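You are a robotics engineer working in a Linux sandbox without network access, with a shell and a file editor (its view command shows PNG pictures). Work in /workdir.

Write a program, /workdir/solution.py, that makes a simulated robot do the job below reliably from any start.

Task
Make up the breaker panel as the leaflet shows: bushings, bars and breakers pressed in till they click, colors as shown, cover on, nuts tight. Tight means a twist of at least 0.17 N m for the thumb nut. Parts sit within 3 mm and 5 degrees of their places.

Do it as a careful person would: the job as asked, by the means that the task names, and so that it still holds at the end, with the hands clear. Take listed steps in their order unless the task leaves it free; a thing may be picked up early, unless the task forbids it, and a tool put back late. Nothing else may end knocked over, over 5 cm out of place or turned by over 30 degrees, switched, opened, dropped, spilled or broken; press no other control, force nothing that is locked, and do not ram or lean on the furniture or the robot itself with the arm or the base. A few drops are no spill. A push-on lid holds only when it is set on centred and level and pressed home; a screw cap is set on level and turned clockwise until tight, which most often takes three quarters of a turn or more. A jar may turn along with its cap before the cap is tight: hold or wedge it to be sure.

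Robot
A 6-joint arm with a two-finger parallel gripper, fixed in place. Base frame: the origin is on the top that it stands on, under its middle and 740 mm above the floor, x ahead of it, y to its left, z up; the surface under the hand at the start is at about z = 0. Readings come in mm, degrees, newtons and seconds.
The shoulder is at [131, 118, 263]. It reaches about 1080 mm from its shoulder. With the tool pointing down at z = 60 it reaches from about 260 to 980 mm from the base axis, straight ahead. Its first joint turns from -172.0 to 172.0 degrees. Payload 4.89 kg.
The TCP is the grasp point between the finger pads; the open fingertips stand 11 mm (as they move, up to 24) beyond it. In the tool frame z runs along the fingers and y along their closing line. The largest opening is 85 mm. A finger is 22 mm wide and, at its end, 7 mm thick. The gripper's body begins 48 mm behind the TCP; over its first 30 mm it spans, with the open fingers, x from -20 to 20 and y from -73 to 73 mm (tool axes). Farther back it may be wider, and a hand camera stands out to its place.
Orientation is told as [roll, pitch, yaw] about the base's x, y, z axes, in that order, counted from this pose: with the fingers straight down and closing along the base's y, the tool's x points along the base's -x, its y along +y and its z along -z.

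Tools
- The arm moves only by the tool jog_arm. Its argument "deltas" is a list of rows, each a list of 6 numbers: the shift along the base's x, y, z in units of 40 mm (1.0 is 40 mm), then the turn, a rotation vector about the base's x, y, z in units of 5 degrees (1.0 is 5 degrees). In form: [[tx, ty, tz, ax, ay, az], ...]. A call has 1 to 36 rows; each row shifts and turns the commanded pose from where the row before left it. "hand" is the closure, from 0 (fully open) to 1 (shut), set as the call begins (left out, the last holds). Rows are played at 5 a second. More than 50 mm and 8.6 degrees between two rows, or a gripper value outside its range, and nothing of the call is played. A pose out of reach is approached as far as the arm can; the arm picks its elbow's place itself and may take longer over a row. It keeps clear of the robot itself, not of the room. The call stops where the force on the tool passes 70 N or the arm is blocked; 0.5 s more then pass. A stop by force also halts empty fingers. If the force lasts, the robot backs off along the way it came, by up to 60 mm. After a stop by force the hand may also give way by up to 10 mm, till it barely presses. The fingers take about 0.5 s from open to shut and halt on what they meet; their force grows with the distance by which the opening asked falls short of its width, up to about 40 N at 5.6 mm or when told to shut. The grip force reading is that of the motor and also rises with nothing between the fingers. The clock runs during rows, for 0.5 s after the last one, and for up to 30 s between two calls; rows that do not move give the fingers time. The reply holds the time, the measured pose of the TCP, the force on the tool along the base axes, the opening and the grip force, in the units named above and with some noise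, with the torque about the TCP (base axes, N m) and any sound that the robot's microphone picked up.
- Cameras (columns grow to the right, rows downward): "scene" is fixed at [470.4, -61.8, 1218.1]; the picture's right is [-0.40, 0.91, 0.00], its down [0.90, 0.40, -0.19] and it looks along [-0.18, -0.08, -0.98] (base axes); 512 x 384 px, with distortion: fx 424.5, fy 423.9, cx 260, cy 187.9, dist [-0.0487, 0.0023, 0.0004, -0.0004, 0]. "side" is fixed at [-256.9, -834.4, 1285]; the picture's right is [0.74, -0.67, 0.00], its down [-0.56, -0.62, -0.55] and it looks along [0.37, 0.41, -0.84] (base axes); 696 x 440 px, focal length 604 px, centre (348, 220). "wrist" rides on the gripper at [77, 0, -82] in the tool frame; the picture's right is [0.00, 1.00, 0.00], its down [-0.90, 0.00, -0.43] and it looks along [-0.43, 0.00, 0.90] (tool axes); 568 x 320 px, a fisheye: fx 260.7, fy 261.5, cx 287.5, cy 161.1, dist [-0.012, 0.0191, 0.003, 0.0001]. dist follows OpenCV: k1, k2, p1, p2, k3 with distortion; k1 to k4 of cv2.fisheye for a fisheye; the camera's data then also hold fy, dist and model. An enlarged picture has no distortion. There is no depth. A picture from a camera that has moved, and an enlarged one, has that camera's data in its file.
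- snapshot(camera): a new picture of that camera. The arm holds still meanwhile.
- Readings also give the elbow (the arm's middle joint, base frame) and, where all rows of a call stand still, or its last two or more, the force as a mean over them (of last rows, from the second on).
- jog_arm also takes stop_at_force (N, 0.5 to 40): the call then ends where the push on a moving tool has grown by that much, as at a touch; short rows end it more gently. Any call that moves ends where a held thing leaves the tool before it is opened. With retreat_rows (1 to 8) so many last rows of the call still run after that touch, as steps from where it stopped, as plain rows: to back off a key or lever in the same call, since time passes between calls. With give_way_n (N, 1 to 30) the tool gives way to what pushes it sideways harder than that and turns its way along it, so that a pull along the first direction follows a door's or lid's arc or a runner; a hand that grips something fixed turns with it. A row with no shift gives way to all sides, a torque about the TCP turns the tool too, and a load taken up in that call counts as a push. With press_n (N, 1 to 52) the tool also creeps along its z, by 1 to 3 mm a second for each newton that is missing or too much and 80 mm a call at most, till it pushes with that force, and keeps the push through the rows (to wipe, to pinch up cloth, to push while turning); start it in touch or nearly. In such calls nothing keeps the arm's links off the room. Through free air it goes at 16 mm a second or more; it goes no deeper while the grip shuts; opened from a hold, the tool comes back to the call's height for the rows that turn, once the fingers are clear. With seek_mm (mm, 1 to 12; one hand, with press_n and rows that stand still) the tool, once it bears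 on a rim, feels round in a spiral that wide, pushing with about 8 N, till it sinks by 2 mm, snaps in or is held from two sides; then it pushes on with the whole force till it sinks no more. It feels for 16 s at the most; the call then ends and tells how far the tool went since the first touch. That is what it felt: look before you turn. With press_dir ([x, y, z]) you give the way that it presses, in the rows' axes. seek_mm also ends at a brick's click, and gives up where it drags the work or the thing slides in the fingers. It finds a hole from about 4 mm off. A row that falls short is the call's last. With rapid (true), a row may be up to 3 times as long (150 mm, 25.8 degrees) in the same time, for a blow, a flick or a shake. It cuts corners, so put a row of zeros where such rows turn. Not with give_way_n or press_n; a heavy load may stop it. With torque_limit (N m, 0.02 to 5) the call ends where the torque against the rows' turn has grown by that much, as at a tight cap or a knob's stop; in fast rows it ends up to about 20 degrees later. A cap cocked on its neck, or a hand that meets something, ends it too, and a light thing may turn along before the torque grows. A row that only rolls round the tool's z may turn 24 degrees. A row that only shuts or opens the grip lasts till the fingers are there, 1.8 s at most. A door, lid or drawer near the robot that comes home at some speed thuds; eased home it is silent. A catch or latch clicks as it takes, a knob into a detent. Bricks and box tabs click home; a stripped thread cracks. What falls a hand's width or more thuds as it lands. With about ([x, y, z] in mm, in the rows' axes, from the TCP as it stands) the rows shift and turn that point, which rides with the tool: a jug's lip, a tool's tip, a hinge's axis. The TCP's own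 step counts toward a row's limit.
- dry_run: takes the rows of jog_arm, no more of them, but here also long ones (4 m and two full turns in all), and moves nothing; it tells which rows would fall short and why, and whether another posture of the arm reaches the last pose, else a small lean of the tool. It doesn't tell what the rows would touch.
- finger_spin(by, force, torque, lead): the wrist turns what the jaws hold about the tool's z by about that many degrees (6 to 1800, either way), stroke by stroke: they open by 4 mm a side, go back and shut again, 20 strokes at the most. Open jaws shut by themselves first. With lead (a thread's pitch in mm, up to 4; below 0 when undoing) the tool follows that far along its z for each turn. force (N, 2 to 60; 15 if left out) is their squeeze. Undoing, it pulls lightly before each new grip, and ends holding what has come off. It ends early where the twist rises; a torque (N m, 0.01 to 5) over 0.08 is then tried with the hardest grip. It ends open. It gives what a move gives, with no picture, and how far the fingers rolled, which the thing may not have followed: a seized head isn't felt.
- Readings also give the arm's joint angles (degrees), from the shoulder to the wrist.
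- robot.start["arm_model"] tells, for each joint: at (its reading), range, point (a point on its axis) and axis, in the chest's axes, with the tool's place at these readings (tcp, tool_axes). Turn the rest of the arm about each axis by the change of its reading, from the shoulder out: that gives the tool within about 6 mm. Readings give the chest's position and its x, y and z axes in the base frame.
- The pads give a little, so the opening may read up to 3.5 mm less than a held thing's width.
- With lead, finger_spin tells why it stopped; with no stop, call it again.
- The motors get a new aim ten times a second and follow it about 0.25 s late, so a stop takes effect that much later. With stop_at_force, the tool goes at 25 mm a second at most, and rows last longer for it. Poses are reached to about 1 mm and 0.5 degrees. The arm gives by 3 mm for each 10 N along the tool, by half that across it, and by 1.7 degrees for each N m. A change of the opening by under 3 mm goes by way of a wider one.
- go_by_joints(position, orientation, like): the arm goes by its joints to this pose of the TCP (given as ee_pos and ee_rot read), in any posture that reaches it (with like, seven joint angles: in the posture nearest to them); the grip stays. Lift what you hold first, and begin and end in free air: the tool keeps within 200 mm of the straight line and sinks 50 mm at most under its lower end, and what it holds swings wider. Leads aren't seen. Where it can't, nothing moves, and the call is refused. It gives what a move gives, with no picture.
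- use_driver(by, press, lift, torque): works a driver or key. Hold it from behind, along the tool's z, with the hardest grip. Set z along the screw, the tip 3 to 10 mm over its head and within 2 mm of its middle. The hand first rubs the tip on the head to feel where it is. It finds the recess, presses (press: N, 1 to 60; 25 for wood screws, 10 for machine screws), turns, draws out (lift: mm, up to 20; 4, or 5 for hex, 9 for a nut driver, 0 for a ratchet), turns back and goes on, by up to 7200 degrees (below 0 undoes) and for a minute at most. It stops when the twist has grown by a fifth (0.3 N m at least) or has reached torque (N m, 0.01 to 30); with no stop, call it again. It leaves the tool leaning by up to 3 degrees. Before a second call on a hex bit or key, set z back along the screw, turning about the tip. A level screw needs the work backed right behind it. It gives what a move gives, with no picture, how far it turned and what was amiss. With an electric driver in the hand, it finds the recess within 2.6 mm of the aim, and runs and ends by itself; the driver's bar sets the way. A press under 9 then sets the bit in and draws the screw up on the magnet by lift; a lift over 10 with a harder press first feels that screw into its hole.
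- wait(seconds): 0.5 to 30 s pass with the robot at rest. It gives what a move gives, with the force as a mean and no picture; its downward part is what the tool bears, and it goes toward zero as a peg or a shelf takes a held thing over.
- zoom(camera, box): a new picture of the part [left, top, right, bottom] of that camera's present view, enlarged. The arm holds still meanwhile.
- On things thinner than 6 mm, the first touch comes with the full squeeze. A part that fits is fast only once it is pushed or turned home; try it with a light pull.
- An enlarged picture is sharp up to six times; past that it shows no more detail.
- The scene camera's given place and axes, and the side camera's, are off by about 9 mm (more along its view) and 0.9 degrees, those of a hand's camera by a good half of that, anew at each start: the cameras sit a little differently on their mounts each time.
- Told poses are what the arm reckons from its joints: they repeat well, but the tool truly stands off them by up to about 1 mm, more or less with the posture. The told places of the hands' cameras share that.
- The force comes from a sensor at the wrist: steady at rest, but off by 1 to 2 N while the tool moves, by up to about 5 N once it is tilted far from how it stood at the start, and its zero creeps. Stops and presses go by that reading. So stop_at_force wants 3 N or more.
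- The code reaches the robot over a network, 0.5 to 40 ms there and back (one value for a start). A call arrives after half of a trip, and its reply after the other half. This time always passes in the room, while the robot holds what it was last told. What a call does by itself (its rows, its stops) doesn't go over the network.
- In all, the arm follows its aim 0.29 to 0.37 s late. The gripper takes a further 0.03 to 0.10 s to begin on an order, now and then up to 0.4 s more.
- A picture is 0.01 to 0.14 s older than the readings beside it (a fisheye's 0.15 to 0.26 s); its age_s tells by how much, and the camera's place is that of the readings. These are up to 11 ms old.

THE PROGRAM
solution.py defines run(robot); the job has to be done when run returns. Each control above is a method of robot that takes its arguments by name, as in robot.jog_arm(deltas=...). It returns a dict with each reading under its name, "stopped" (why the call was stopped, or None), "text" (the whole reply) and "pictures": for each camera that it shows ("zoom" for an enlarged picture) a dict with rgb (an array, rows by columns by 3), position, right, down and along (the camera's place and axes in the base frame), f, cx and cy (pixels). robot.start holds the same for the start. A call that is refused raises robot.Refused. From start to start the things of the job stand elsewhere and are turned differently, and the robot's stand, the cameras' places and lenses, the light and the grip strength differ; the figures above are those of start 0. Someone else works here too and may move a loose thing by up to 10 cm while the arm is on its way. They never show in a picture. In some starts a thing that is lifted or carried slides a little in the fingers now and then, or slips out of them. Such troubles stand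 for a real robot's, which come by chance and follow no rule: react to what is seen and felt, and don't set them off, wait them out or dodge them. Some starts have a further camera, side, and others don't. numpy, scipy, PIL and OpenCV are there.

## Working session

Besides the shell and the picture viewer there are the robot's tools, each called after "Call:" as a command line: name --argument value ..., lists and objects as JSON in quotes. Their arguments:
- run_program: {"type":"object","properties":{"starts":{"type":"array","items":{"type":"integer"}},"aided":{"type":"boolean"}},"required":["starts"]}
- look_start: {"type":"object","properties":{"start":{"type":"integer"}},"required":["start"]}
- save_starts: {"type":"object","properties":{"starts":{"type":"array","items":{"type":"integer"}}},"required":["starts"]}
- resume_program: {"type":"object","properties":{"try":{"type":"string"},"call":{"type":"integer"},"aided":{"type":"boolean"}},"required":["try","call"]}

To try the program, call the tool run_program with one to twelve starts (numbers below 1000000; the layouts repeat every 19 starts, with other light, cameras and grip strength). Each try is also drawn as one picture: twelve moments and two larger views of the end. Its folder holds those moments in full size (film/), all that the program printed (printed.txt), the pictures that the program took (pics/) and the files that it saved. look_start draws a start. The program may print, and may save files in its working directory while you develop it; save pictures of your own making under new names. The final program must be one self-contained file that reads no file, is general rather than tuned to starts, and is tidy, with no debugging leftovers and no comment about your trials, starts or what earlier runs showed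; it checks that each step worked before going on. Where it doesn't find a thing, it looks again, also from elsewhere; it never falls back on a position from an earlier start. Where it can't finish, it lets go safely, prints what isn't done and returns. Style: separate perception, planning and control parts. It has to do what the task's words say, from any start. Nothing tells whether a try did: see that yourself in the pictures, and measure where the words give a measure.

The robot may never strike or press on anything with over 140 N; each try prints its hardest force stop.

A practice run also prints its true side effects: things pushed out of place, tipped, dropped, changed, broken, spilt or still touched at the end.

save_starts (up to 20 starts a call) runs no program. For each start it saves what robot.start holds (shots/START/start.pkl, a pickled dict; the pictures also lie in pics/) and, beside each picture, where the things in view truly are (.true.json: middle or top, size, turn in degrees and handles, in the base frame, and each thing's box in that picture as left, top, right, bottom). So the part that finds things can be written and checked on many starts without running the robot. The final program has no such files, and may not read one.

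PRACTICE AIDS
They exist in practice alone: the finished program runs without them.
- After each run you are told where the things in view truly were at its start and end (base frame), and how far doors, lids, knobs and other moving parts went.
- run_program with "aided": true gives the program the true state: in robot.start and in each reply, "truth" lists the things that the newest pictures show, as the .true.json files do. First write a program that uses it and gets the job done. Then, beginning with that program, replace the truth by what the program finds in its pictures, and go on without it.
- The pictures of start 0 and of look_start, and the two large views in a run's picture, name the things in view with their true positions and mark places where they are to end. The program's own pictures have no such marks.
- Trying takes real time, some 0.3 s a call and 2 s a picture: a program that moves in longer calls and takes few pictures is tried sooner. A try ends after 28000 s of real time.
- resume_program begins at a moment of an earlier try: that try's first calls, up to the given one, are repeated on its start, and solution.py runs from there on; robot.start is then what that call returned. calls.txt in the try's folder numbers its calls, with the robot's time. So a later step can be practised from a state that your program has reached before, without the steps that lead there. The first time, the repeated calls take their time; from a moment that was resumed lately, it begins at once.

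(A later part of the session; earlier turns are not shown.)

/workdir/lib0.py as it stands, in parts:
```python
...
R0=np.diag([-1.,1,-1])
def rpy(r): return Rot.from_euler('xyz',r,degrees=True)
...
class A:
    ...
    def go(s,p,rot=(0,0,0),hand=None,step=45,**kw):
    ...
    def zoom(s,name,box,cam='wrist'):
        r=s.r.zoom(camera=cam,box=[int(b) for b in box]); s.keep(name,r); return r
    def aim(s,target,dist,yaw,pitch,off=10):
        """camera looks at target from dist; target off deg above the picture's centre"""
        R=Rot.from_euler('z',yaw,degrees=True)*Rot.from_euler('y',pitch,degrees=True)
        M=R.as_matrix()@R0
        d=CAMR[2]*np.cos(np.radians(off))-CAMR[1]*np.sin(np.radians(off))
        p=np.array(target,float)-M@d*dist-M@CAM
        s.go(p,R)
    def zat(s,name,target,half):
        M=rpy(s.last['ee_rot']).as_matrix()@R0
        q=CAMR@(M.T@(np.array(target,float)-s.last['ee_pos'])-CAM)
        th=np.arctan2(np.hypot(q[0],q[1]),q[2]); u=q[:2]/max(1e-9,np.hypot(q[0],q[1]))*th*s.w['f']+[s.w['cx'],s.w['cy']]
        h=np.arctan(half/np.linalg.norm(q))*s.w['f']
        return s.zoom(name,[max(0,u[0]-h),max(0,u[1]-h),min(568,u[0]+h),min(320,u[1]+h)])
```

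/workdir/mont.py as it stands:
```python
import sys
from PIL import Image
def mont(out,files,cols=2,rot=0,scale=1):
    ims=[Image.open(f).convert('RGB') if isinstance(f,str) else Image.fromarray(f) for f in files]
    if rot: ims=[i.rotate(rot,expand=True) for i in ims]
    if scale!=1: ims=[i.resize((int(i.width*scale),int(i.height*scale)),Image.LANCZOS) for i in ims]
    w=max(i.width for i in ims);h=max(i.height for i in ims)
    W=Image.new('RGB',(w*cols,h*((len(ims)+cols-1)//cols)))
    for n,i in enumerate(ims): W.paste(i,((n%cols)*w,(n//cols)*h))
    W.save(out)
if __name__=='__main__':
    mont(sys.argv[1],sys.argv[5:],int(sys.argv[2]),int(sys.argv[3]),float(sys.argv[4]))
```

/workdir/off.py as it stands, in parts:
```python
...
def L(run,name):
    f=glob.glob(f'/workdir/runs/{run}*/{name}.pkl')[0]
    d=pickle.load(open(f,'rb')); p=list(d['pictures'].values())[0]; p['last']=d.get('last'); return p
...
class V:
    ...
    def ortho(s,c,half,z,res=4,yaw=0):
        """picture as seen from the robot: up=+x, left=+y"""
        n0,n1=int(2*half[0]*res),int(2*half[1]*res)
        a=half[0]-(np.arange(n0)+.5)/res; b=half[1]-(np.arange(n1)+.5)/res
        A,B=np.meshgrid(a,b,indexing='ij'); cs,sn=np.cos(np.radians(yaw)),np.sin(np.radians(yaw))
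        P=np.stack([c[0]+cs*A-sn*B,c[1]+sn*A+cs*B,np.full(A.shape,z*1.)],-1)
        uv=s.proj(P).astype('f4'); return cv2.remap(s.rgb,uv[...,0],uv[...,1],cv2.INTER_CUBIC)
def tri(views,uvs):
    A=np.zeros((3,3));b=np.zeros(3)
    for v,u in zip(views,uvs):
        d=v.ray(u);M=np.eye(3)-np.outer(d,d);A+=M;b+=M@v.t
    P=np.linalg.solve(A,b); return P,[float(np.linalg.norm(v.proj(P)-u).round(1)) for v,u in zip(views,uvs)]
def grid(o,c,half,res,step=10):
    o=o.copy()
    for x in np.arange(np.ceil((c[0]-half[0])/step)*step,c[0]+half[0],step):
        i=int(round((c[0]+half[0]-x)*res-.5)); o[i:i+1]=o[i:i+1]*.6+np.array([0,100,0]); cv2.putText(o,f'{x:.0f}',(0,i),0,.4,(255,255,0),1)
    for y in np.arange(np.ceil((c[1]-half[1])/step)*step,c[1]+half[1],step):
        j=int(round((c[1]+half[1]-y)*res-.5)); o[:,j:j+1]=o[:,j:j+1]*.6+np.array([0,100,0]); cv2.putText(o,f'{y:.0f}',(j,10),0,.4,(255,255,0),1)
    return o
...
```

View /workdir/v/a.png

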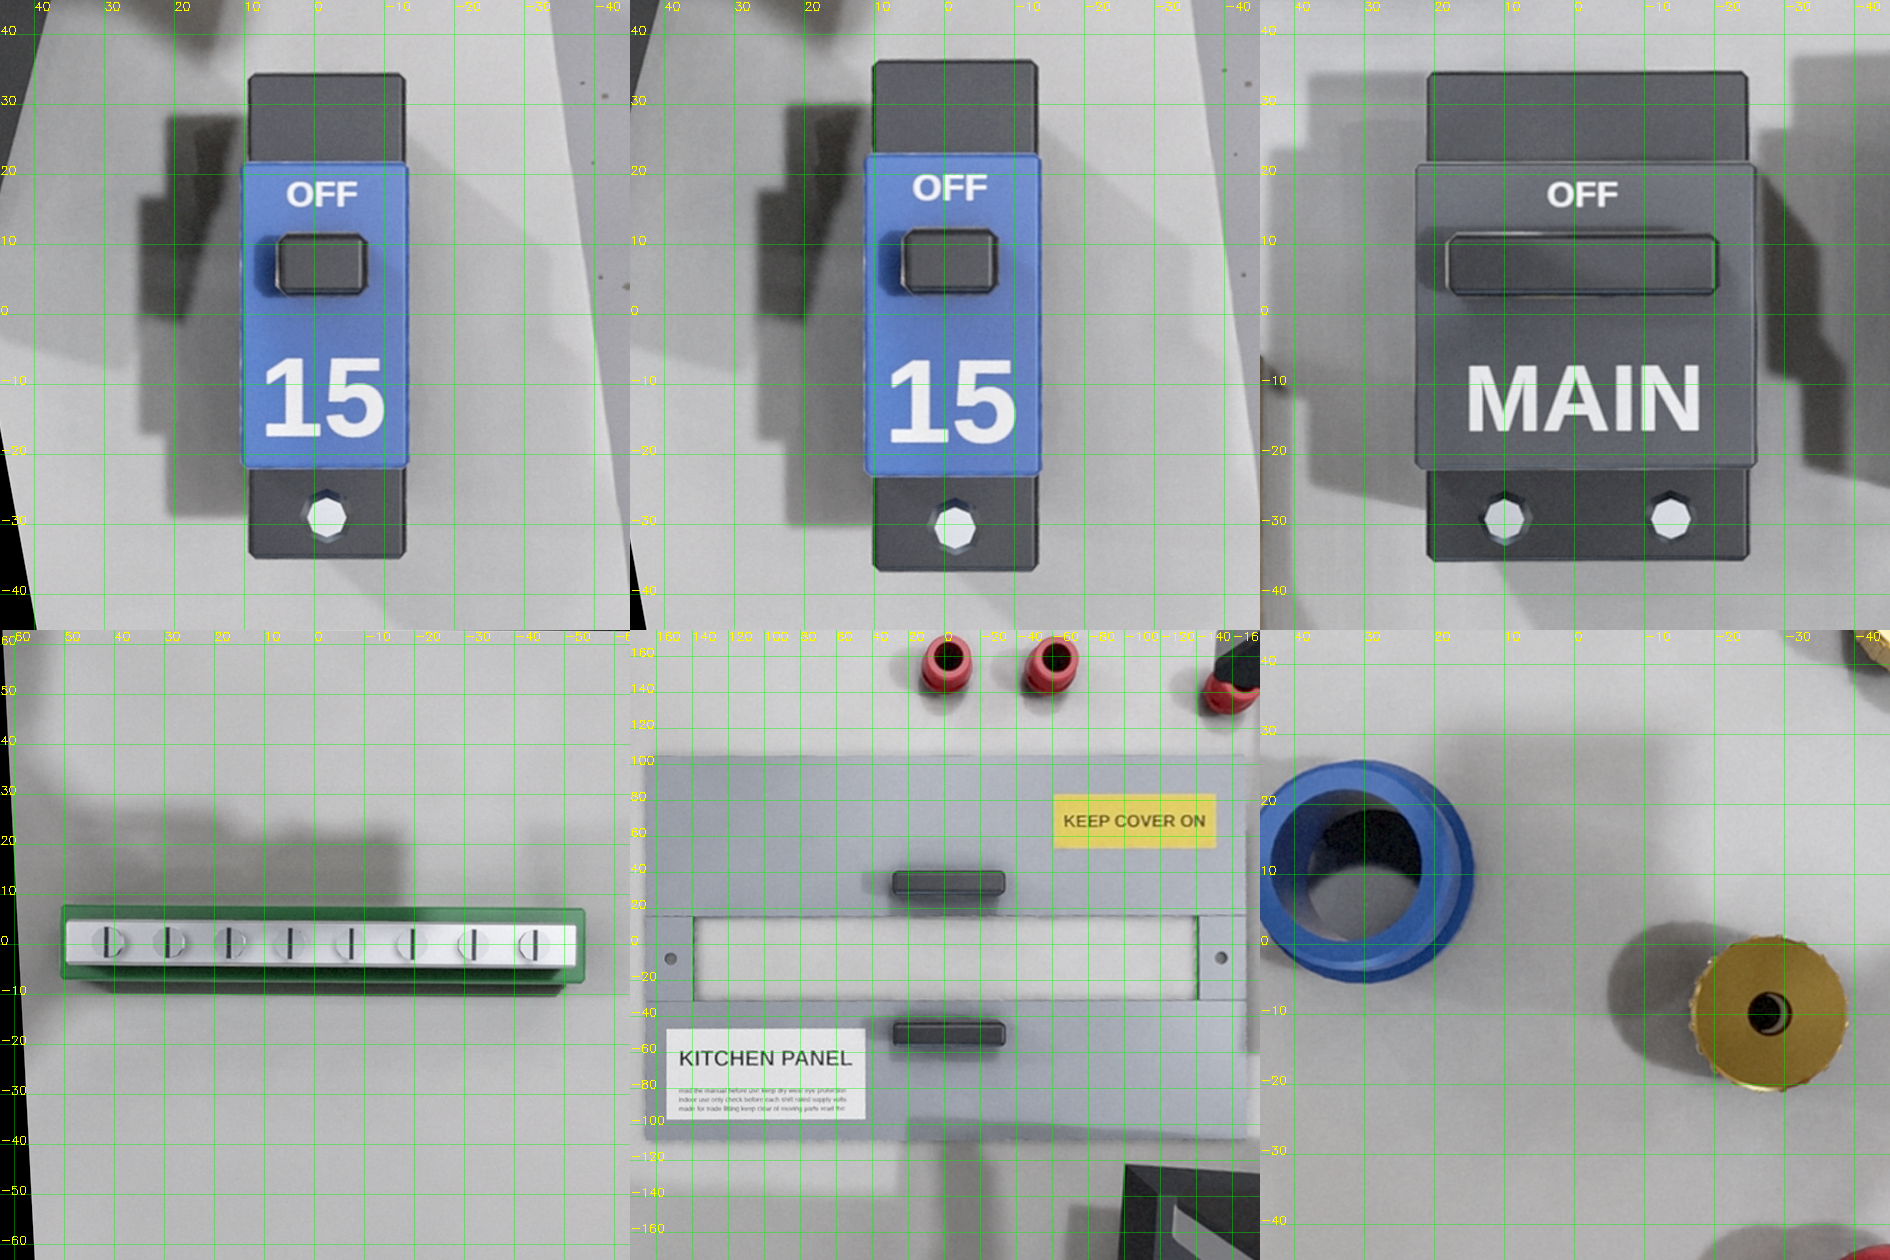

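```bash
cd /workdir; cat lib0.py > solution.py; cat >> solution.py <<'EOF'
def run(robot):
    a=A(robot)
    a.go([450,-125,450])
    a.go([620,-125,600],(0,-80,0))
    sc=robot.start['pictures']['scene']
    def z(name):
        M=rpy(a.last['ee_rot']).as_matrix()@R0
        P=np.array(a.last['ee_pos'])+M@[0,0,-60]-sc['position']
        u=sc['cx']+sc['f']*(P@sc['right'])/(P@sc['along']); v=sc['cy']+sc['f']*(P@sc['down'])/(P@sc['along'])
        a.zoom(name,[u-100,v-75,u+100,v+75],'scene')
    a.go([560,-125,600],(0,-90,0))
    for h in (0,0.45,0.7,0.9):
        a.last=robot.jog_arm(deltas=[[0]*6]*4,hand=h); print(h,a.last['grip_width'],a.last['gripper_force']); z(f'g{int(h*100)}')
    a.go([560,-125,600],Rot.from_euler('x',90,degrees=True)*rpy((0,-90,0))); z('gside')
    a.go([560,-125,600],(0,-90,0))
    a.go([450,-125,450])
    a.go([450,0,300])
    a.go([450,330,200])
    for h in (0,0.1,0.2,0.35,0.5,0.6,0.7,0.8,0.9,1.0):
        a.go([450,330,32],hand=h)
        f0=robot.wait(seconds=0.5)
        r=robot.jog_arm(deltas=[[0,0,-0.02,0,0,0]]*34,stop_at_force=4)
        w=robot.wait(seconds=0.5); a.last=w
        print(h,r['grip_width'],r['gripper_force'],r['ee_pos'],r['force'],w['ee_pos'],w['force'],f0['force'],r['stopped'])
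    print(r['text'],list(r))
    a.go([450,330,100])
EOF
```

```text
(no output)
```

Call:
run_program --starts '[0]' --aided true

```text
start 0: the program ran to its end; ended at 106 s after 58 calls; force stops 0; side effects: none; picture: runs/005_start0/film.png
truly, at the start (base frame, mm): panel cover middle [243.0, 210.0, 12.0], turned -86.0 degrees; feeder bushing middle [527.0, 199.0, 11.0], turned -98.0 degrees; cable bushing middle [398.0, 165.0, 11.0], turned -105.0 degrees; cable bushing middle [395.0, 221.0, 11.0], turned -85.0 degrees; cable bushing middle [456.0, 119.0, 11.0], turned -109.0 degrees; cable bushing middle [395.0, 66.0, 11.0], turned -109.0 degrees; neutral bar middle [111.0, -336.0, 11.0], turned -63.0 degrees; ground bar middle [116.0, -581.0, 11.0], turned -126.0 degrees; main breaker middle [422.0, -430.0, 37.0], turned -90.0 degrees; red breaker middle [537.0, -542.0, 37.0], turned -56.0 degrees; yellow breaker middle [264.0, -422.0, 37.0], turned -90.0 degrees; blue breaker middle [292.0, -690.0, 37.0], turned -98.0 degrees; white breaker middle [308.0, -521.0, 37.0], turned -91.0 degrees; yellow breaker middle [355.0, -629.0, 37.0], turned -113.0 degrees; green breaker middle [277.0, -474.0, 37.0], turned -89.0 degrees; blue breaker middle [426.0, -507.0, 37.0], turned -88.0 degrees
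truly, at the end (base frame, mm): panel cover middle [243.0, 210.0, 12.0], turned -86.0 degrees; feeder bushing middle [527.0, 199.0, 11.0], turned -98.0 degrees; cable bushing middle [398.0, 165.0, 11.0], turned -105.0 degrees; cable bushing middle [395.0, 221.0, 11.0], turned -85.0 degrees; cable bushing middle [456.0, 119.0, 11.0], turned -109.0 degrees; cable bushing middle [395.0, 66.0, 11.0], turned -109.0 degrees; neutral bar middle [111.0, -336.0, 11.0], turned -63.0 degrees; ground bar middle [116.0, -581.0, 11.0], turned -126.0 degrees; main breaker middle [422.0, -430.0, 37.0], turned -90.0 degrees; red breaker middle [537.0, -542.0, 37.0], turned -56.0 degrees; yellow breaker middle [264.0, -422.0, 37.0], turned -90.0 degrees; blue breaker middle [292.0, -690.0, 37.0], turned -98.0 degrees; white breaker middle [308.0, -521.0, 37.0], turned -91.0 degrees; yellow breaker middle [355.0, -629.0, 37.0], turned -113.0 degrees; green breaker middle [277.0, -474.0, 37.0], turned -89.0 degrees; blue breaker middle [426.0, -507.0, 37.0], turned -88.0 degrees
0.2, 0.9] [-0.1, 0.2, -0.6] stopped in row 18: the force on the tool changed by as much as was asked; the commanded pose now lies on the row's line, as far along as the tool got
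0.5 42.5 0.2 [450.2, 329.7, 22.2] [0.4, -0.1, 1.1] [450.2, 329.7, 22.2] [0.5, 0.0, 0.7] [-0.5, 0.4, -0.4] stopped in row 15: the force on the tool changed by as much as was asked; the commanded pose now lies on the row's line, as far along as the tool got
0.6 34.5 0.0 [450.0, 329.7, 23.0] [0.7, -0.6, 0.6] [450.0, 329.7, 23.0] [0.4, -0.6, 0.3] [0.4, -0.1, -0.5] stopped in row 13: the force on the tool changed by as much as was asked; the commanded pose now lies on the row's line, as far along as the tool got
0.7 25.2 0.1 [450.1, 330.5, 23.9] [0.1, 0.0, 1.4] [450.1, 330.5, 23.9] [0.0, -0.1, 1.0] [0.6, -0.3, -1.0] stopped in row 14: the force on the tool changed by as much as was asked; the commanded pose now lies on the row's line, as far along as the tool got
0.8 17.2 0.1 [450.0, 329.6, 24.1] [0.4, 0.0, 0.6] [449.9, 329.6, 24.1] [0.4, 0.0, 0.2] [0.4, 0.5, 0.0] stopped in row 12: the force on the tool changed by as much as was asked; the commanded pose now lies on the row's line, as far along as the tool got
0.9 8.5 0.0 [450.0, 330.7, 24.2] [-0.2, 0.7, 0.9] [450.0, 330.7, 24.2] [0.3, 0.6, 0.5] [0.0, 0.1, 0.0] stopped in row 14: the force on the tool changed by as much as was asked; the commanded pose now lies on the row's line, as far along as the tool got
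1.0 0.0 32.0 [449.9, 329.7, 23.8] [0.7, 0.1, 1.2] [449.9, 329.7, 23.8] [0.8, -0.6, 1.0] [0.4, 0.4, 0.1] stopped in row 13: the force on the tool changed by as much as was asked; the commanded pose now lies on the row's line, as far along as the tool got
time: 103.2
ee_pos: [449.9, 329.7, 23.8]
ee_rot: [0.0, 0.0, 0.2]
force: [0.7, 0.1, 1.2]
ft_torque: [-0.05, 0.11, 0.0]
grip_width: 0.0
gripper_force: 32.0
joint angles: [25.0, 32.5, 0.0, 122.7, 155.1, 90.0, 24.8]
elbow: [264.0, 103.0, 622.0]
joints allow a turn about the tool's z of: [150.0, -200.0]
chest position: [0.0, 0.0, 263.0]
chest axes: [[1.0, 0.0, 0.0], [0.0, 1.0, 0.0], [0.0, 0.0, 1.0]]
stopped in row 13: the force on the tool changed by as much as was asked; the commanded pose now lies on the row's line, as far along as the tool got ['stopped', 'text', 'time', 'ee_pos', 'ee_rot', 'force', 'ft_torque', 'grip_width', 'gripper_force', 'joint angles', 'elbow', "joints allow a turn about the tool's z of", 'chest position', 'chest axes', 'stopped in row 13', 'truth', 'pictures']
```

```bash
cd /workdir; head -9 runs/005_start0/printed.txt | cut -c1-130; python3 -c "
from off import *
out=[]
for n in 'g0 g45 g70 g90 gside'.split():
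    p=L('005',n); v=V(p); e=p['last']['ee_pos']
    o=v.ortho((e[0]-60,e[1]),(100,110),e[2],3.2); o=(255*(o/255)**0.5).astype('u1'); out.append(grid(o,(-60,0),(100,110),3.2,10))
mont('v/a.png',out,3)
"
```

```text
0 85.2 0.0
0.45 47.2 0.1
0.7 25.2 0.0
0.9 8.5 0.0
0 85.2 0.4 [450.8, 329.7, 10.7] [-0.3, 0.8, 0.6] [450.8, 329.7, 10.7] [-0.3, 0.7, 0.6] [0.4, -0.8, 0.4] stopped in row 30: the for
0.1 77.2 0.4 [449.3, 330.4, 13.7] [-0.1, 0.2, 0.4] [449.3, 330.4, 13.7] [0.1, 0.1, 0.6] [-0.2, -0.5, -0.1] stopped in row 27: the 
0.2 68.5 0.2 [450.6, 329.8, 16.6] [0.8, 0.0, 0.8] [450.6, 329.8, 16.6] [0.7, 0.2, 0.9] [-0.2, 0.6, -0.8] stopped in row 22: the fo
0.35 55.2 0.1 [449.5, 330.3, 19.7] [0.0, 0.3, 0.1] [449.5, 330.3, 19.7] [-0.1, 0.2, 0.9] [-0.1, 0.2, -0.6] stopped in row 18: the 
0.5 42.5 0.2 [450.2, 329.7, 22.2] [0.4, -0.1, 1.1] [450.2, 329.7, 22.2] [0.5, 0.0, 0.7] [-0.5, 0.4, -0.4] stopped in row 15: the f
```

View /workdir/v/a.png

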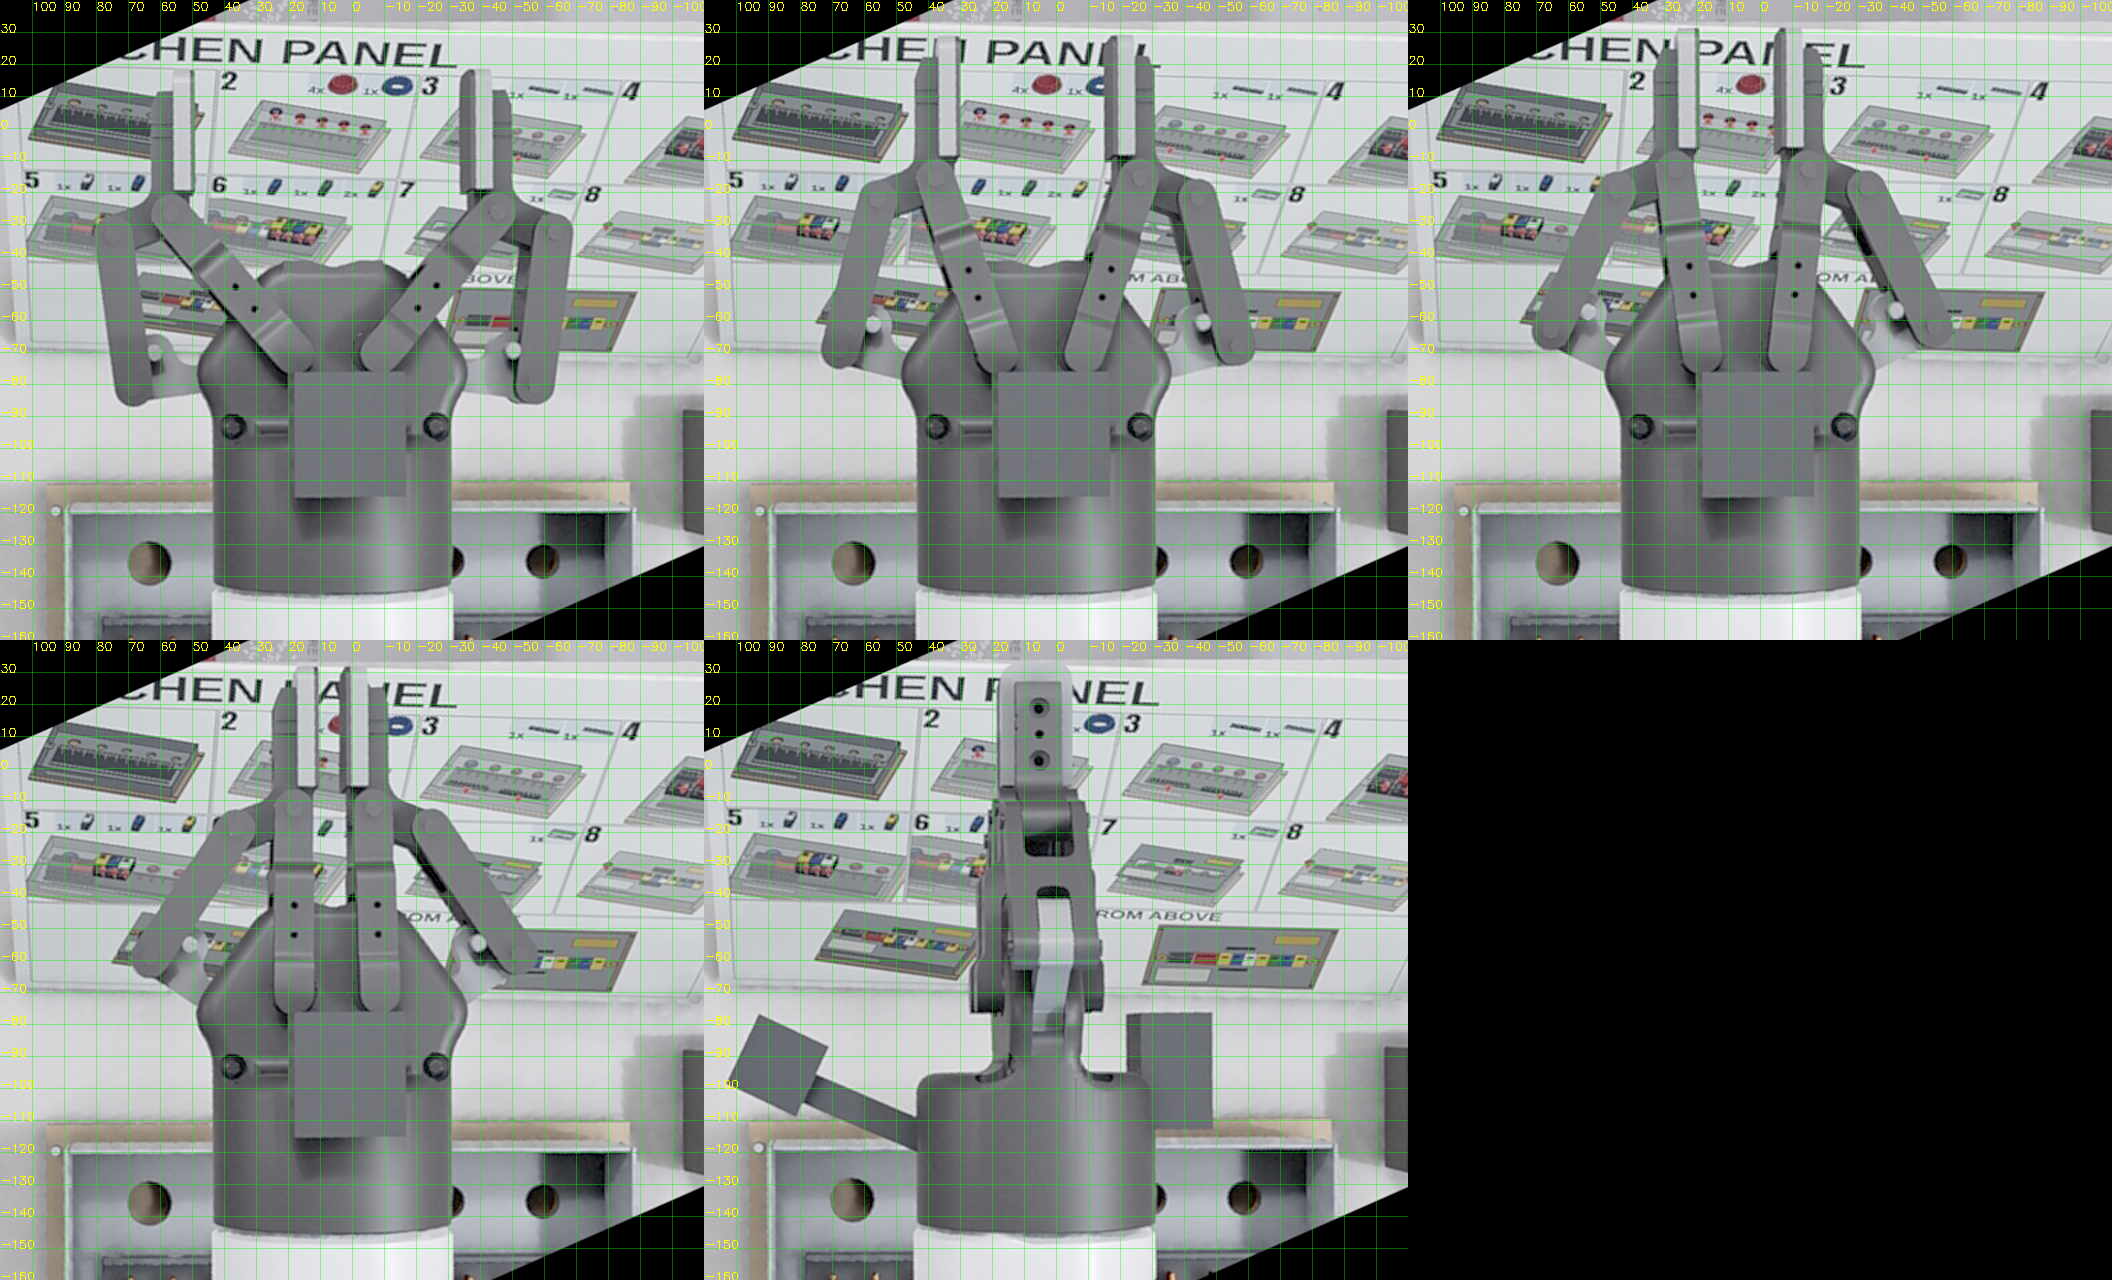

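```bash
cd /workdir; cat lib0.py > solution.py; cat >> solution.py <<'EOF'
def run(robot):
    a=A(robot)
    a.go([350,-190,250])
    a.go([240,-190,200],(0,0,-90),hand=0.9)
    for dx in (19.5,22,26,30,35,40):
        a.go([199.5+dx,-191,115],(0,0,-90))
        r=robot.jog_arm(deltas=[[0,0,-0.05,0,0,0]]*30,stop_at_force=4); a.last=r
        print(dx,r['ee_pos'],r['force'],'axial',round(82-(r['ee_pos'][2]-24.2),1),bool(r['stopped']))
        a.go([199.5+dx,-191,115],(0,0,-90))
    for lean in (5,10,15,20):
        R=Rot.from_euler('y',lean,degrees=True)*rpy((0,0,-90)); z=(R.as_matrix()@R0)[:,2]
        a.go(np.array([225.5,-191,90])-z*24.2,R)
        r=robot.jog_arm(deltas=[[0,0,-0.05,0,0,0]]*30,stop_at_force=4); a.last=r
        print('lean',lean,np.round(r['ee_pos']+z*24.2,1),r['force'],bool(r['stopped']))
        a.go(np.array([225.5,-191,90])-z*24.2,R)
    a.go([225.5,-119,125],(0,0,-90)); print(a.last['text'])
    r=robot.dry_run(deltas=[[0,0,-1.7,0,0,0],[-0.5,0,0,0,0,0],[0,0.7,0,0,0,0]]); print(r['text'],list(r))
    a.go([300,-190,250],(0,0,-90),hand=0)
    a.aim([150,-150,60],300,-90,0); a.zat('pl0',[150,-150,60],120)
    a.aim([150,-150,60],300,-170,-10); a.zat('pl1',[150,-150,60],120)
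    a.go([300,-190,250],(0,0,-90))
    a.go([400,-190,300],(0,0,0))
    a.aim([560,-190,130],420,0,-25); a.zat('lf0',[560,-190,130],260)
    a.aim([560,-190,130],420,-50,-15); a.zat('lf1',[560,-190,130],260)
    a.aim([560,-190,130],420,50,-15); a.zat('lf2',[560,-190,130],260)
    a.go([450,100,300],(0,0,0))
    a.go([330,170,80],(0,-45,0)); a.zat('side0',[480,150,11],50); a.zat('side1',[527,199,11],25); a.zat('side2',[398,165,11],25)
    a.go([450,100,300],(0,0,0))
EOF
```

```text
(no output)
```

Call:
run_program --starts '[0]' --aided true

```text
start 0: the program ran to its end; ended at 124 s after 53 calls; force stops 0; side effects: none; picture: runs/006_start0/film.png
truly, at the start (base frame, mm): panel cover middle [243.0, 210.0, 12.0], turned -86.0 degrees; feeder bushing middle [527.0, 199.0, 11.0], turned -98.0 degrees; cable bushing middle [398.0, 165.0, 11.0], turned -105.0 degrees; cable bushing middle [395.0, 221.0, 11.0], turned -85.0 degrees; cable bushing middle [456.0, 119.0, 11.0], turned -109.0 degrees; cable bushing middle [395.0, 66.0, 11.0], turned -109.0 degrees; neutral bar middle [111.0, -336.0, 11.0], turned -63.0 degrees; ground bar middle [116.0, -581.0, 11.0], turned -126.0 degrees; main breaker middle [422.0, -430.0, 37.0], turned -90.0 degrees; red breaker middle [537.0, -542.0, 37.0], turned -56.0 degrees; yellow breaker middle [264.0, -422.0, 37.0], turned -90.0 degrees; blue breaker middle [292.0, -690.0, 37.0], turned -98.0 degrees; white breaker middle [308.0, -521.0, 37.0], turned -91.0 degrees; yellow breaker middle [355.0, -629.0, 37.0], turned -113.0 degrees; green breaker middle [277.0, -474.0, 37.0], turned -89.0 degrees; blue breaker middle [426.0, -507.0, 37.0], turned -88.0 degrees
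truly, at the end (base frame, mm): panel cover middle [243.0, 210.0, 12.0], turned -86.0 degrees; feeder bushing middle [527.0, 199.0, 11.0], turned -98.0 degrees; cable bushing middle [398.0, 165.0, 11.0], turned -105.0 degrees; cable bushing middle [395.0, 221.0, 11.0], turned -85.0 degrees; cable bushing middle [456.0, 119.0, 11.0], turned -109.0 degrees; cable bushing middle [395.0, 66.0, 11.0], turned -109.0 degrees; neutral bar middle [111.0, -336.0, 11.0], turned -63.0 degrees; ground bar middle [116.0, -581.0, 11.0], turned -126.0 degrees; main breaker middle [422.0, -430.0, 37.0], turned -90.0 degrees; red breaker middle [537.0, -542.0, 37.0], turned -56.0 degrees; yellow breaker middle [264.0, -422.0, 37.0], turned -90.0 degrees; blue breaker middle [292.0, -690.0, 37.0], turned -98.0 degrees; white breaker middle [308.0, -521.0, 37.0], turned -91.0 degrees; yellow breaker middle [355.0, -629.0, 37.0], turned -113.0 degrees; green breaker middle [277.0, -474.0, 37.0], turned -89.0 degrees; blue breaker middle [426.0, -507.0, 37.0], turned -88.0 degrees
t: [-0.3, 0.1, -89.9] | force: [0.5, 0.0, 0.4] | ft_torque: [-0.02, 0.09, 0.0] | grip_width: 7.5 | gripper_force: 0.1 | joint angles: [-81.9, -19.9, 
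26 [221.3, -190.8, 124.5] [0.7, 0.0, -0.6] axial -18.3 False
go [ 225.5 -191.   115. ] -> time: 30.7 | ee_pos: [221.3, -190.7, 124.5] | ee_rot: [-0.3, 0.1, -89.9] | force: [1.0, -0.2, 0.0] | ft_torque: [0.01, 0.16, -0.01] | grip_width: 7.5 | gripper_force: 0.1 | joint angles: [-81.9, -19.9
go [ 229.5 -191.   115. ] -> time: 31.5 | ee_pos: [221.3, -190.8, 124.5] | ee_rot: [-0.3, 0.1, -89.9] | force: [0.6, -0.1, 0.2] | ft_torque: [-0.01, 0.11, -0.01] | grip_width: 7.5 | gripper_force: 0.0 | joint angles: [-81.9, -19.
30 [221.3, -190.8, 124.5] [0.4, 0.4, 0.0] axial -18.3 False
go [ 229.5 -191.   115. ] -> time: 39.0 | ee_pos: [221.3, -190.8, 124.5] | ee_rot: [-0.3, 0.1, -89.9] | force: [0.8, 0.1, 0.2] | ft_torque: [-0.01, 0.12, 0.0] | grip_width: 7.5 | gripper_force: 0.0 | joint angles: [-81.9, -19.9, 
35 [235.3, -191.0, 111.9] [-0.1, 0.1, -0.2] axial -5.7 False
40 [239.6, -190.5, 103.6] [0.7, 0.1, 0.4] axial 2.6 False
lean 5 [ 224.7 -191.7   67.7] [0.7, 0.5, 0.2] False
lean 10 [ 225.8 -191.1   30.5] [1.2, 0.7, 0.6] False
lean 15 [ 224.9 -191.7   30.5] [1.5, 1.2, -0.2] False
lean 20 [ 225.9 -191.6   29.7] [1.5, 1.2, -0.1] False
go [ 225.5 -119.   125. ] -> time: 95.5 | ee_pos: [229.1, -149.1, 119.2] | ee_rot: [-8.4, 0.0, -90.1] | force: [0.7, 0.3, -1.0] | ft_torque: [-0.07, 0.11, 0.02] | grip_width: 7.5 | gripper_force: 0.0 | joint angles: [-68.1, -18.6
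time: 95.5
ee_pos: [229.1, -149.1, 119.2]
ee_rot: [-8.4, 0.0, -90.1]
force: [0.7, 0.3, -1.0]
ft_torque: [-0.07, 0.11, 0.02]
grip_width: 7.5
gripper_force: 0.0
joint angles: [-68.1, -18.6, 0.0, 158.9, 137.0, 97.7, 22.2]
elbow: [16.0, 128.8, 665.9]
out of reach, approached as far as the arm can: row 2 (row 2: the arm would meet the robot's body; short by 6.0 mm and 2.0 degrees)
joints allow a turn about the tool's z of: [150.0, -190.0]
chest position: [0.0, 0.0, 263.0]
chest axes: [[1.0, 0.0, 0.0], [0.0, 1.0, 0.0], [0.0, 0.0, 1.0]]
would fall short: row 1, 2, 3 (row 1: the arm would meet the robot's body; short by 68.0 mm and 0.0 degrees; another posture of the arm reaches the last pose) ['stopped', 'text', 'would fall short', 'truth', 'pictures']
go [330 170  80] -> time: 121.6 | ee_pos: [379.6, 141.1, 170.3] | ee_rot: [0.0, -26.2, -0.1] | force: [-0.1, -1.1, 0.5] | ft_torque: [0.1, 0.02, 0.07] | grip_width: 85.2 | gripper_force: 0.1 | joint angles: [2.0, -9.3, 0
```

```bash
cd /workdir; grep -E "^go" runs/006_start0/printed.txt | cut -c1-60 | head -20; python3 -c "
from off import *
print(L('006','side0')['last']['text'])
mont('v/a.png',[L('006',n)['rgb'] for n in 'pl0 pl1 lf0 lf1 lf2 side0 side1 side2'.split()],4,0)
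"
```

```text
go [ 219. -191.  115.] -> time: 6.5 | ee_pos: [221.3, -191.1
go [ 219. -191.  115.] -> time: 14.0 | ee_pos: [221.3, -190.
go [ 221.5 -191.   115. ] -> time: 14.9 | ee_pos: [221.3, -1
go [ 221.5 -191.   115. ] -> time: 22.4 | ee_pos: [221.3, -1
go [ 225.5 -191.   115. ] -> time: 23.2 | ee_pos: [221.3, -1
go [ 225.5 -191.   115. ] -> time: 30.7 | ee_pos: [221.3, -1
go [ 229.5 -191.   115. ] -> time: 31.5 | ee_pos: [221.3, -1
go [ 229.5 -191.   115. ] -> time: 39.0 | ee_pos: [221.3, -1
go [ 225.5 -119.   125. ] -> time: 95.5 | ee_pos: [229.1, -1
go [330 170  80] -> time: 121.6 | ee_pos: [379.6, 141.1, 170
time: 121.6
ee_pos: [379.6, 141.1, 170.3]
ee_rot: [0.0, -26.2, -0.1]
force: [-0.1, -1.1, 0.5]
ft_torque: [0.1, 0.02, 0.07]
grip_width: 85.2
gripper_force: 0.1
joint angles: [2.0, -9.3, 0.0, 159.2, 176.1, 91.0, 1.9]
elbow: [-9.1, 4.9, 682.1]
out of reach, approached as far as the arm can: row 4 (row 4: the arm would meet the robot's body; short by 20.0 mm and 4.0 degrees)
joints allow a turn about the tool's z of: [170.0, -170.0]
chest position: [0.0, 0.0, 263.0]
chest axes: [[1.0, 0.0, 0.0], [0.0, 1.0, 0.0], [0.0, 0.0, 1.0]]
```

View /workdir/v/a.png

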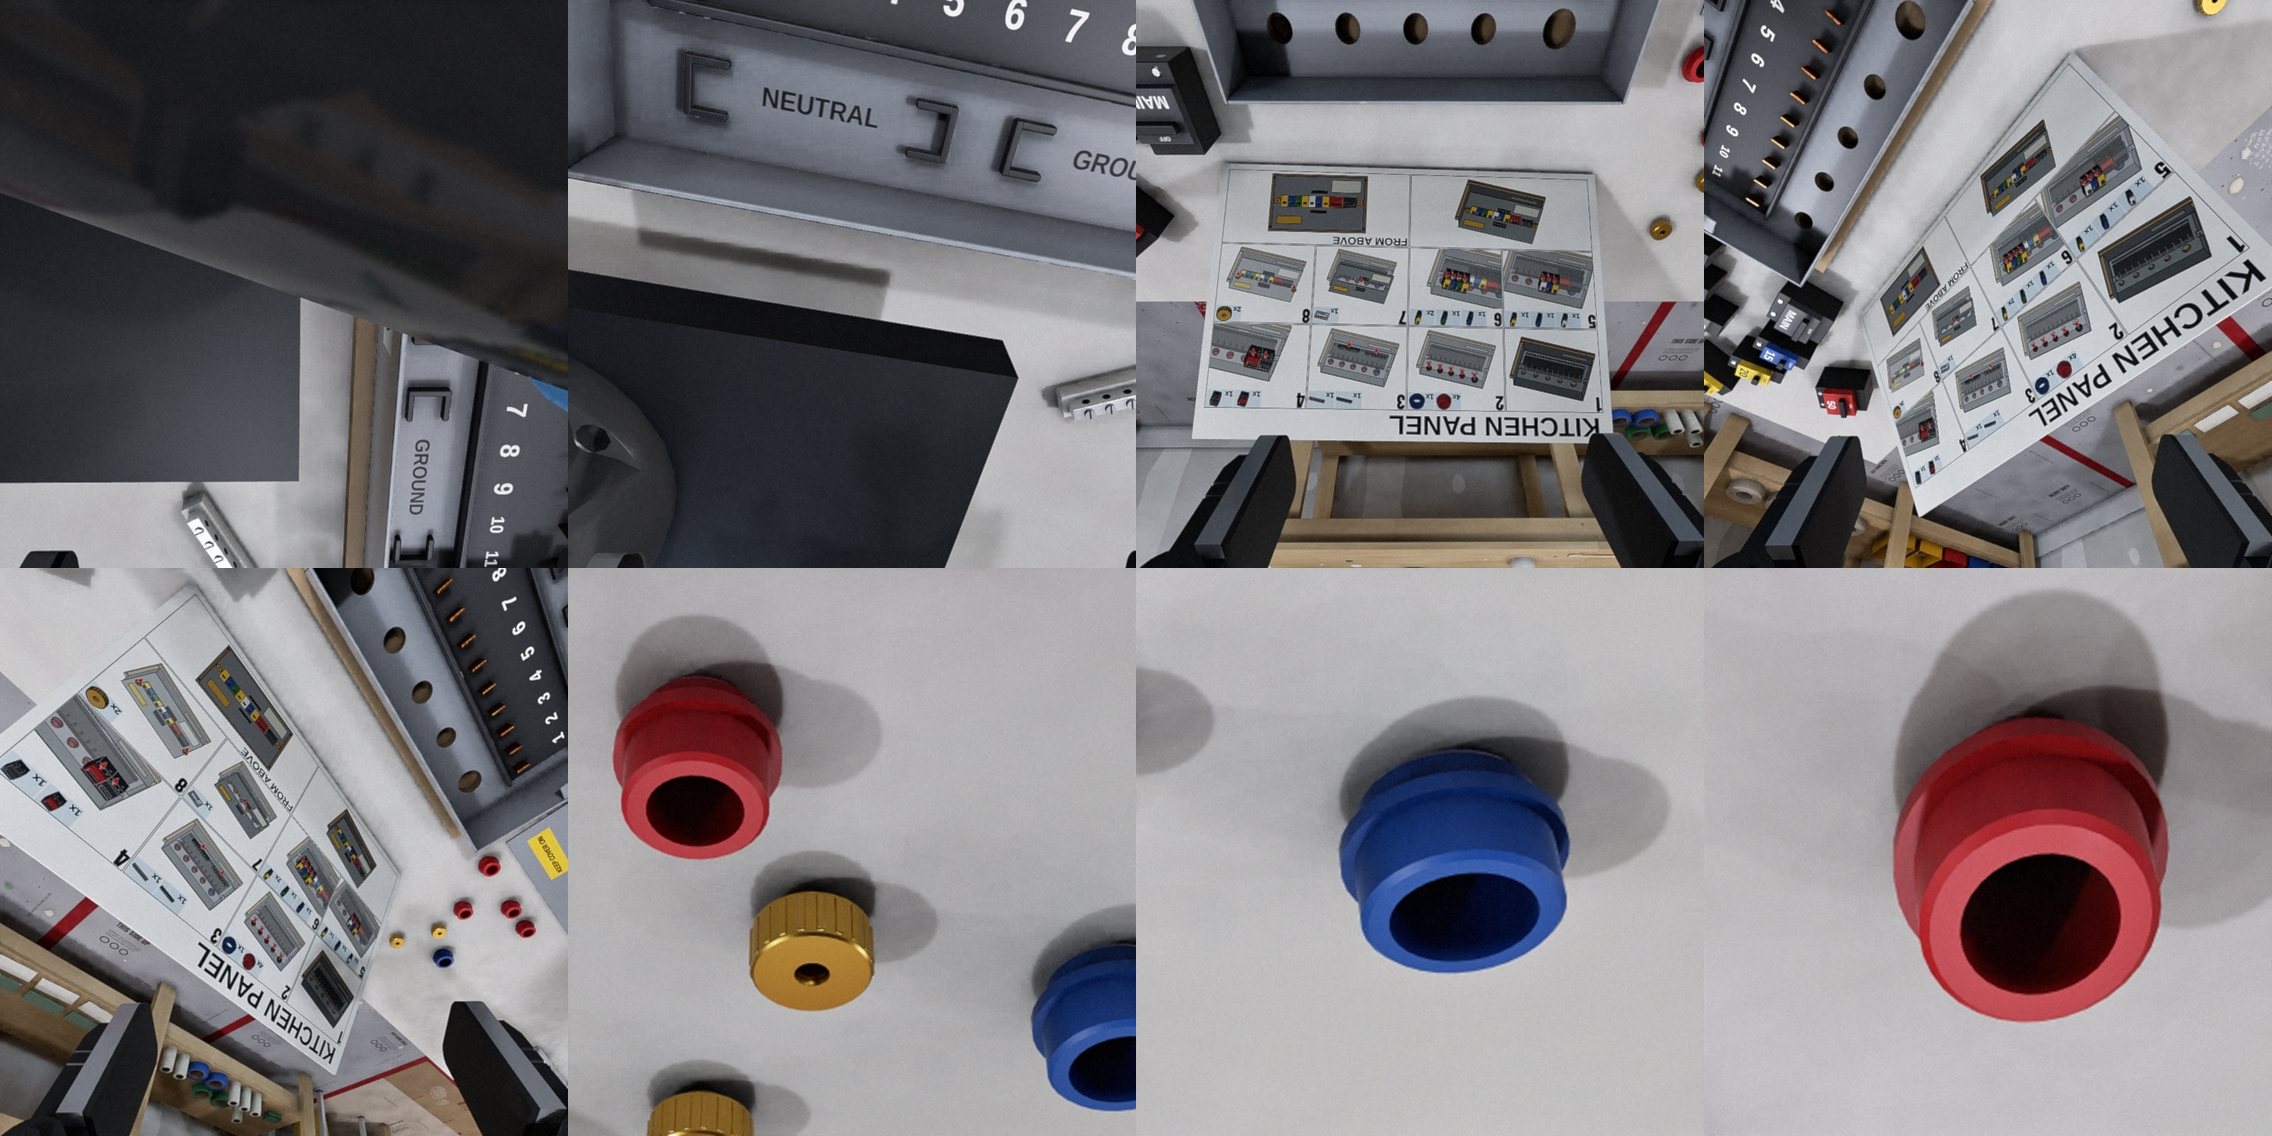

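View /workdir/runs/006_start0/film.png

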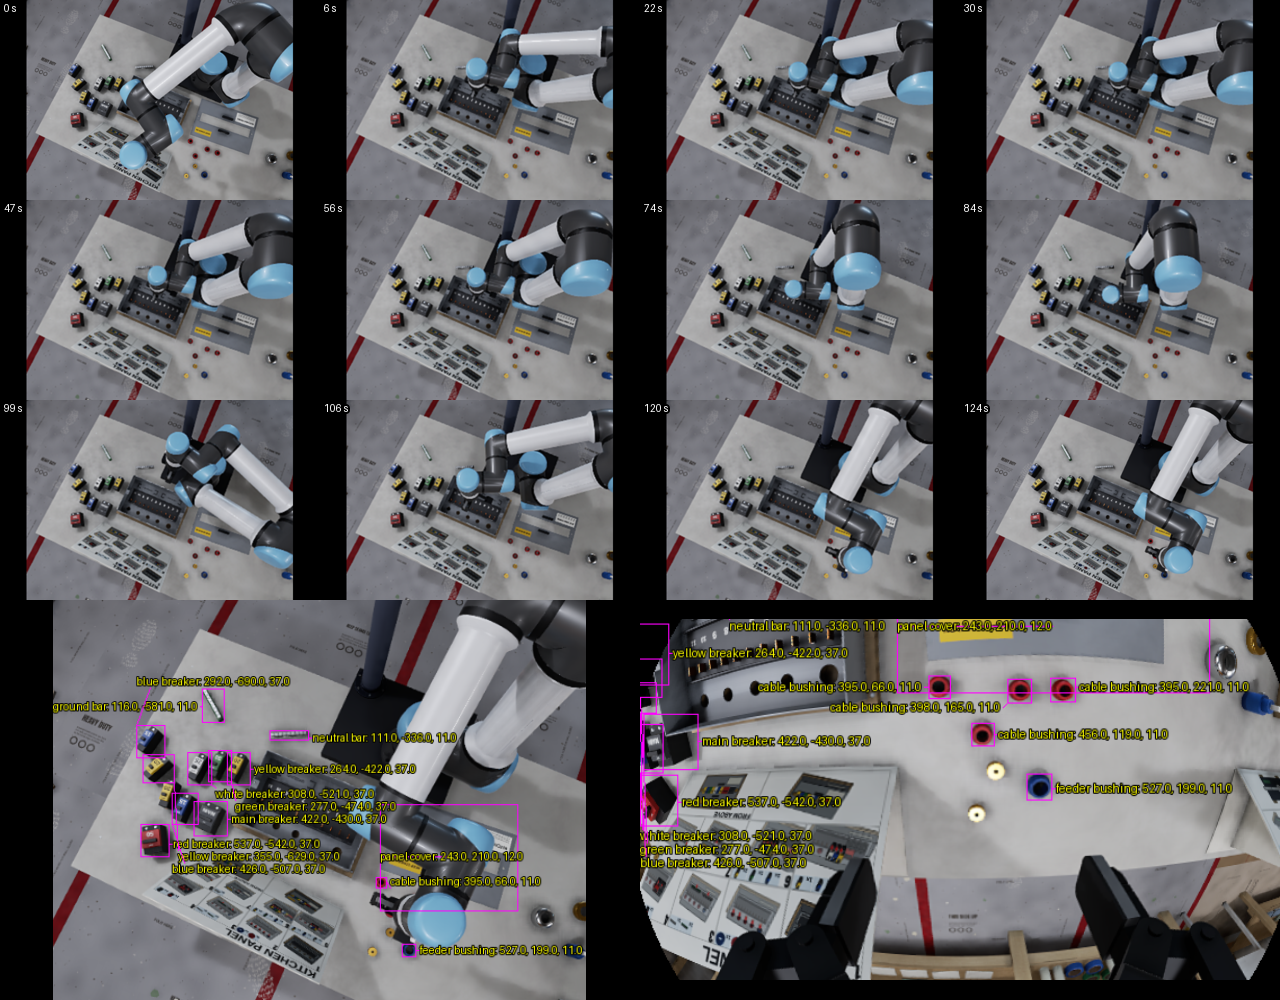

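```bash
cd /workdir; python3 -c "
from off import *
out=[]
for i in range(19):
    d=pickle.load(open(f'shots/{i}/start.pkl','rb')); p=dict(d['pictures']['side']); v=V(p)
    o=v.ortho((350,-150),(330,380),40,0.55); out.append(grid(o,(350,-150),(330,380),0.55,100))
    m=d['arm_model']; print(i,d['chest position'],m['point'][0],np.round(np.linalg.norm(np.diff(np.array(m['point']+[m['tcp']]),axis=0),axis=1),1),m['range'][3:5],list(d['pictures'])) if i<4 else 0
mont('v/a.png',out,5)
cal=np.load('cal0.npy')
a,b,c=[V(L('006',n),cal) for n in ('lf0','lf1','lf2')]
print('BL',tri([a,b,c],[(458,172),(368,51),(399,305)]))
print('BR',tri([a,b,c],[(89,163),(161,306),(196,22)]))
print('TR',tri([a,b],[(56,438),(214,516)]))
a,b=[V(L('006',n),cal) for n in ('pl0','pl1')]
print('plate',tri([a,b],[(298,481),(449,377)]), tri([V(L('004','p0'),cal),b],[(567-335,567-522),(449,377)]))
"
```

```text
0 [0.0, 0.0, 263.0] [60.0, 0.0, 0.0] [138.    0.  444.8 391.9 126.9 141.4 142.1] [[2.0, 164.0], [-66.0, 273.0]] ['scene', 'wrist', 'side']
1 [-0.0, 0.1, 263.0] [60.0, 0.0, 0.0] [138.    0.  444.7 392.  127.  141.4 142.1] [[2.0, 164.0], [-66.0, 273.0]] ['scene', 'wrist', 'side']
2 [-0.0, 0.1, 263.0] [60.0, 0.0, 0.0] [138.    0.  444.8 392.  127.  141.4 142. ] [[2.0, 164.0], [-66.0, 273.0]] ['scene', 'wrist', 'side']
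3 [0.1, 0.1, 262.8] [60.0, 0.0, 0.0] [138.    0.  444.8 392.  126.9 141.5 142. ] [[2.0, 164.0], [-66.0, 273.0]] ['scene', 'wrist', 'side']
BL (array([501.37453377,   5.92818556,  -4.97163096]), [1.6, 0.7, 0.8])
BR (array([ 491.44067714, -411.7764767 ,  -13.76448884]), [7.2, 4.5, 2.1])
TR (array([ 635.66097744, -417.44350719,  264.87353125]), [0.0, 0.0])
plate (array([ 150.31513621, -216.92324736,  101.10494174]), [0.7, 0.7]) (array([ 163.50374458, -212.43162527,  109.39395303]), [18.2, 19.0])
```

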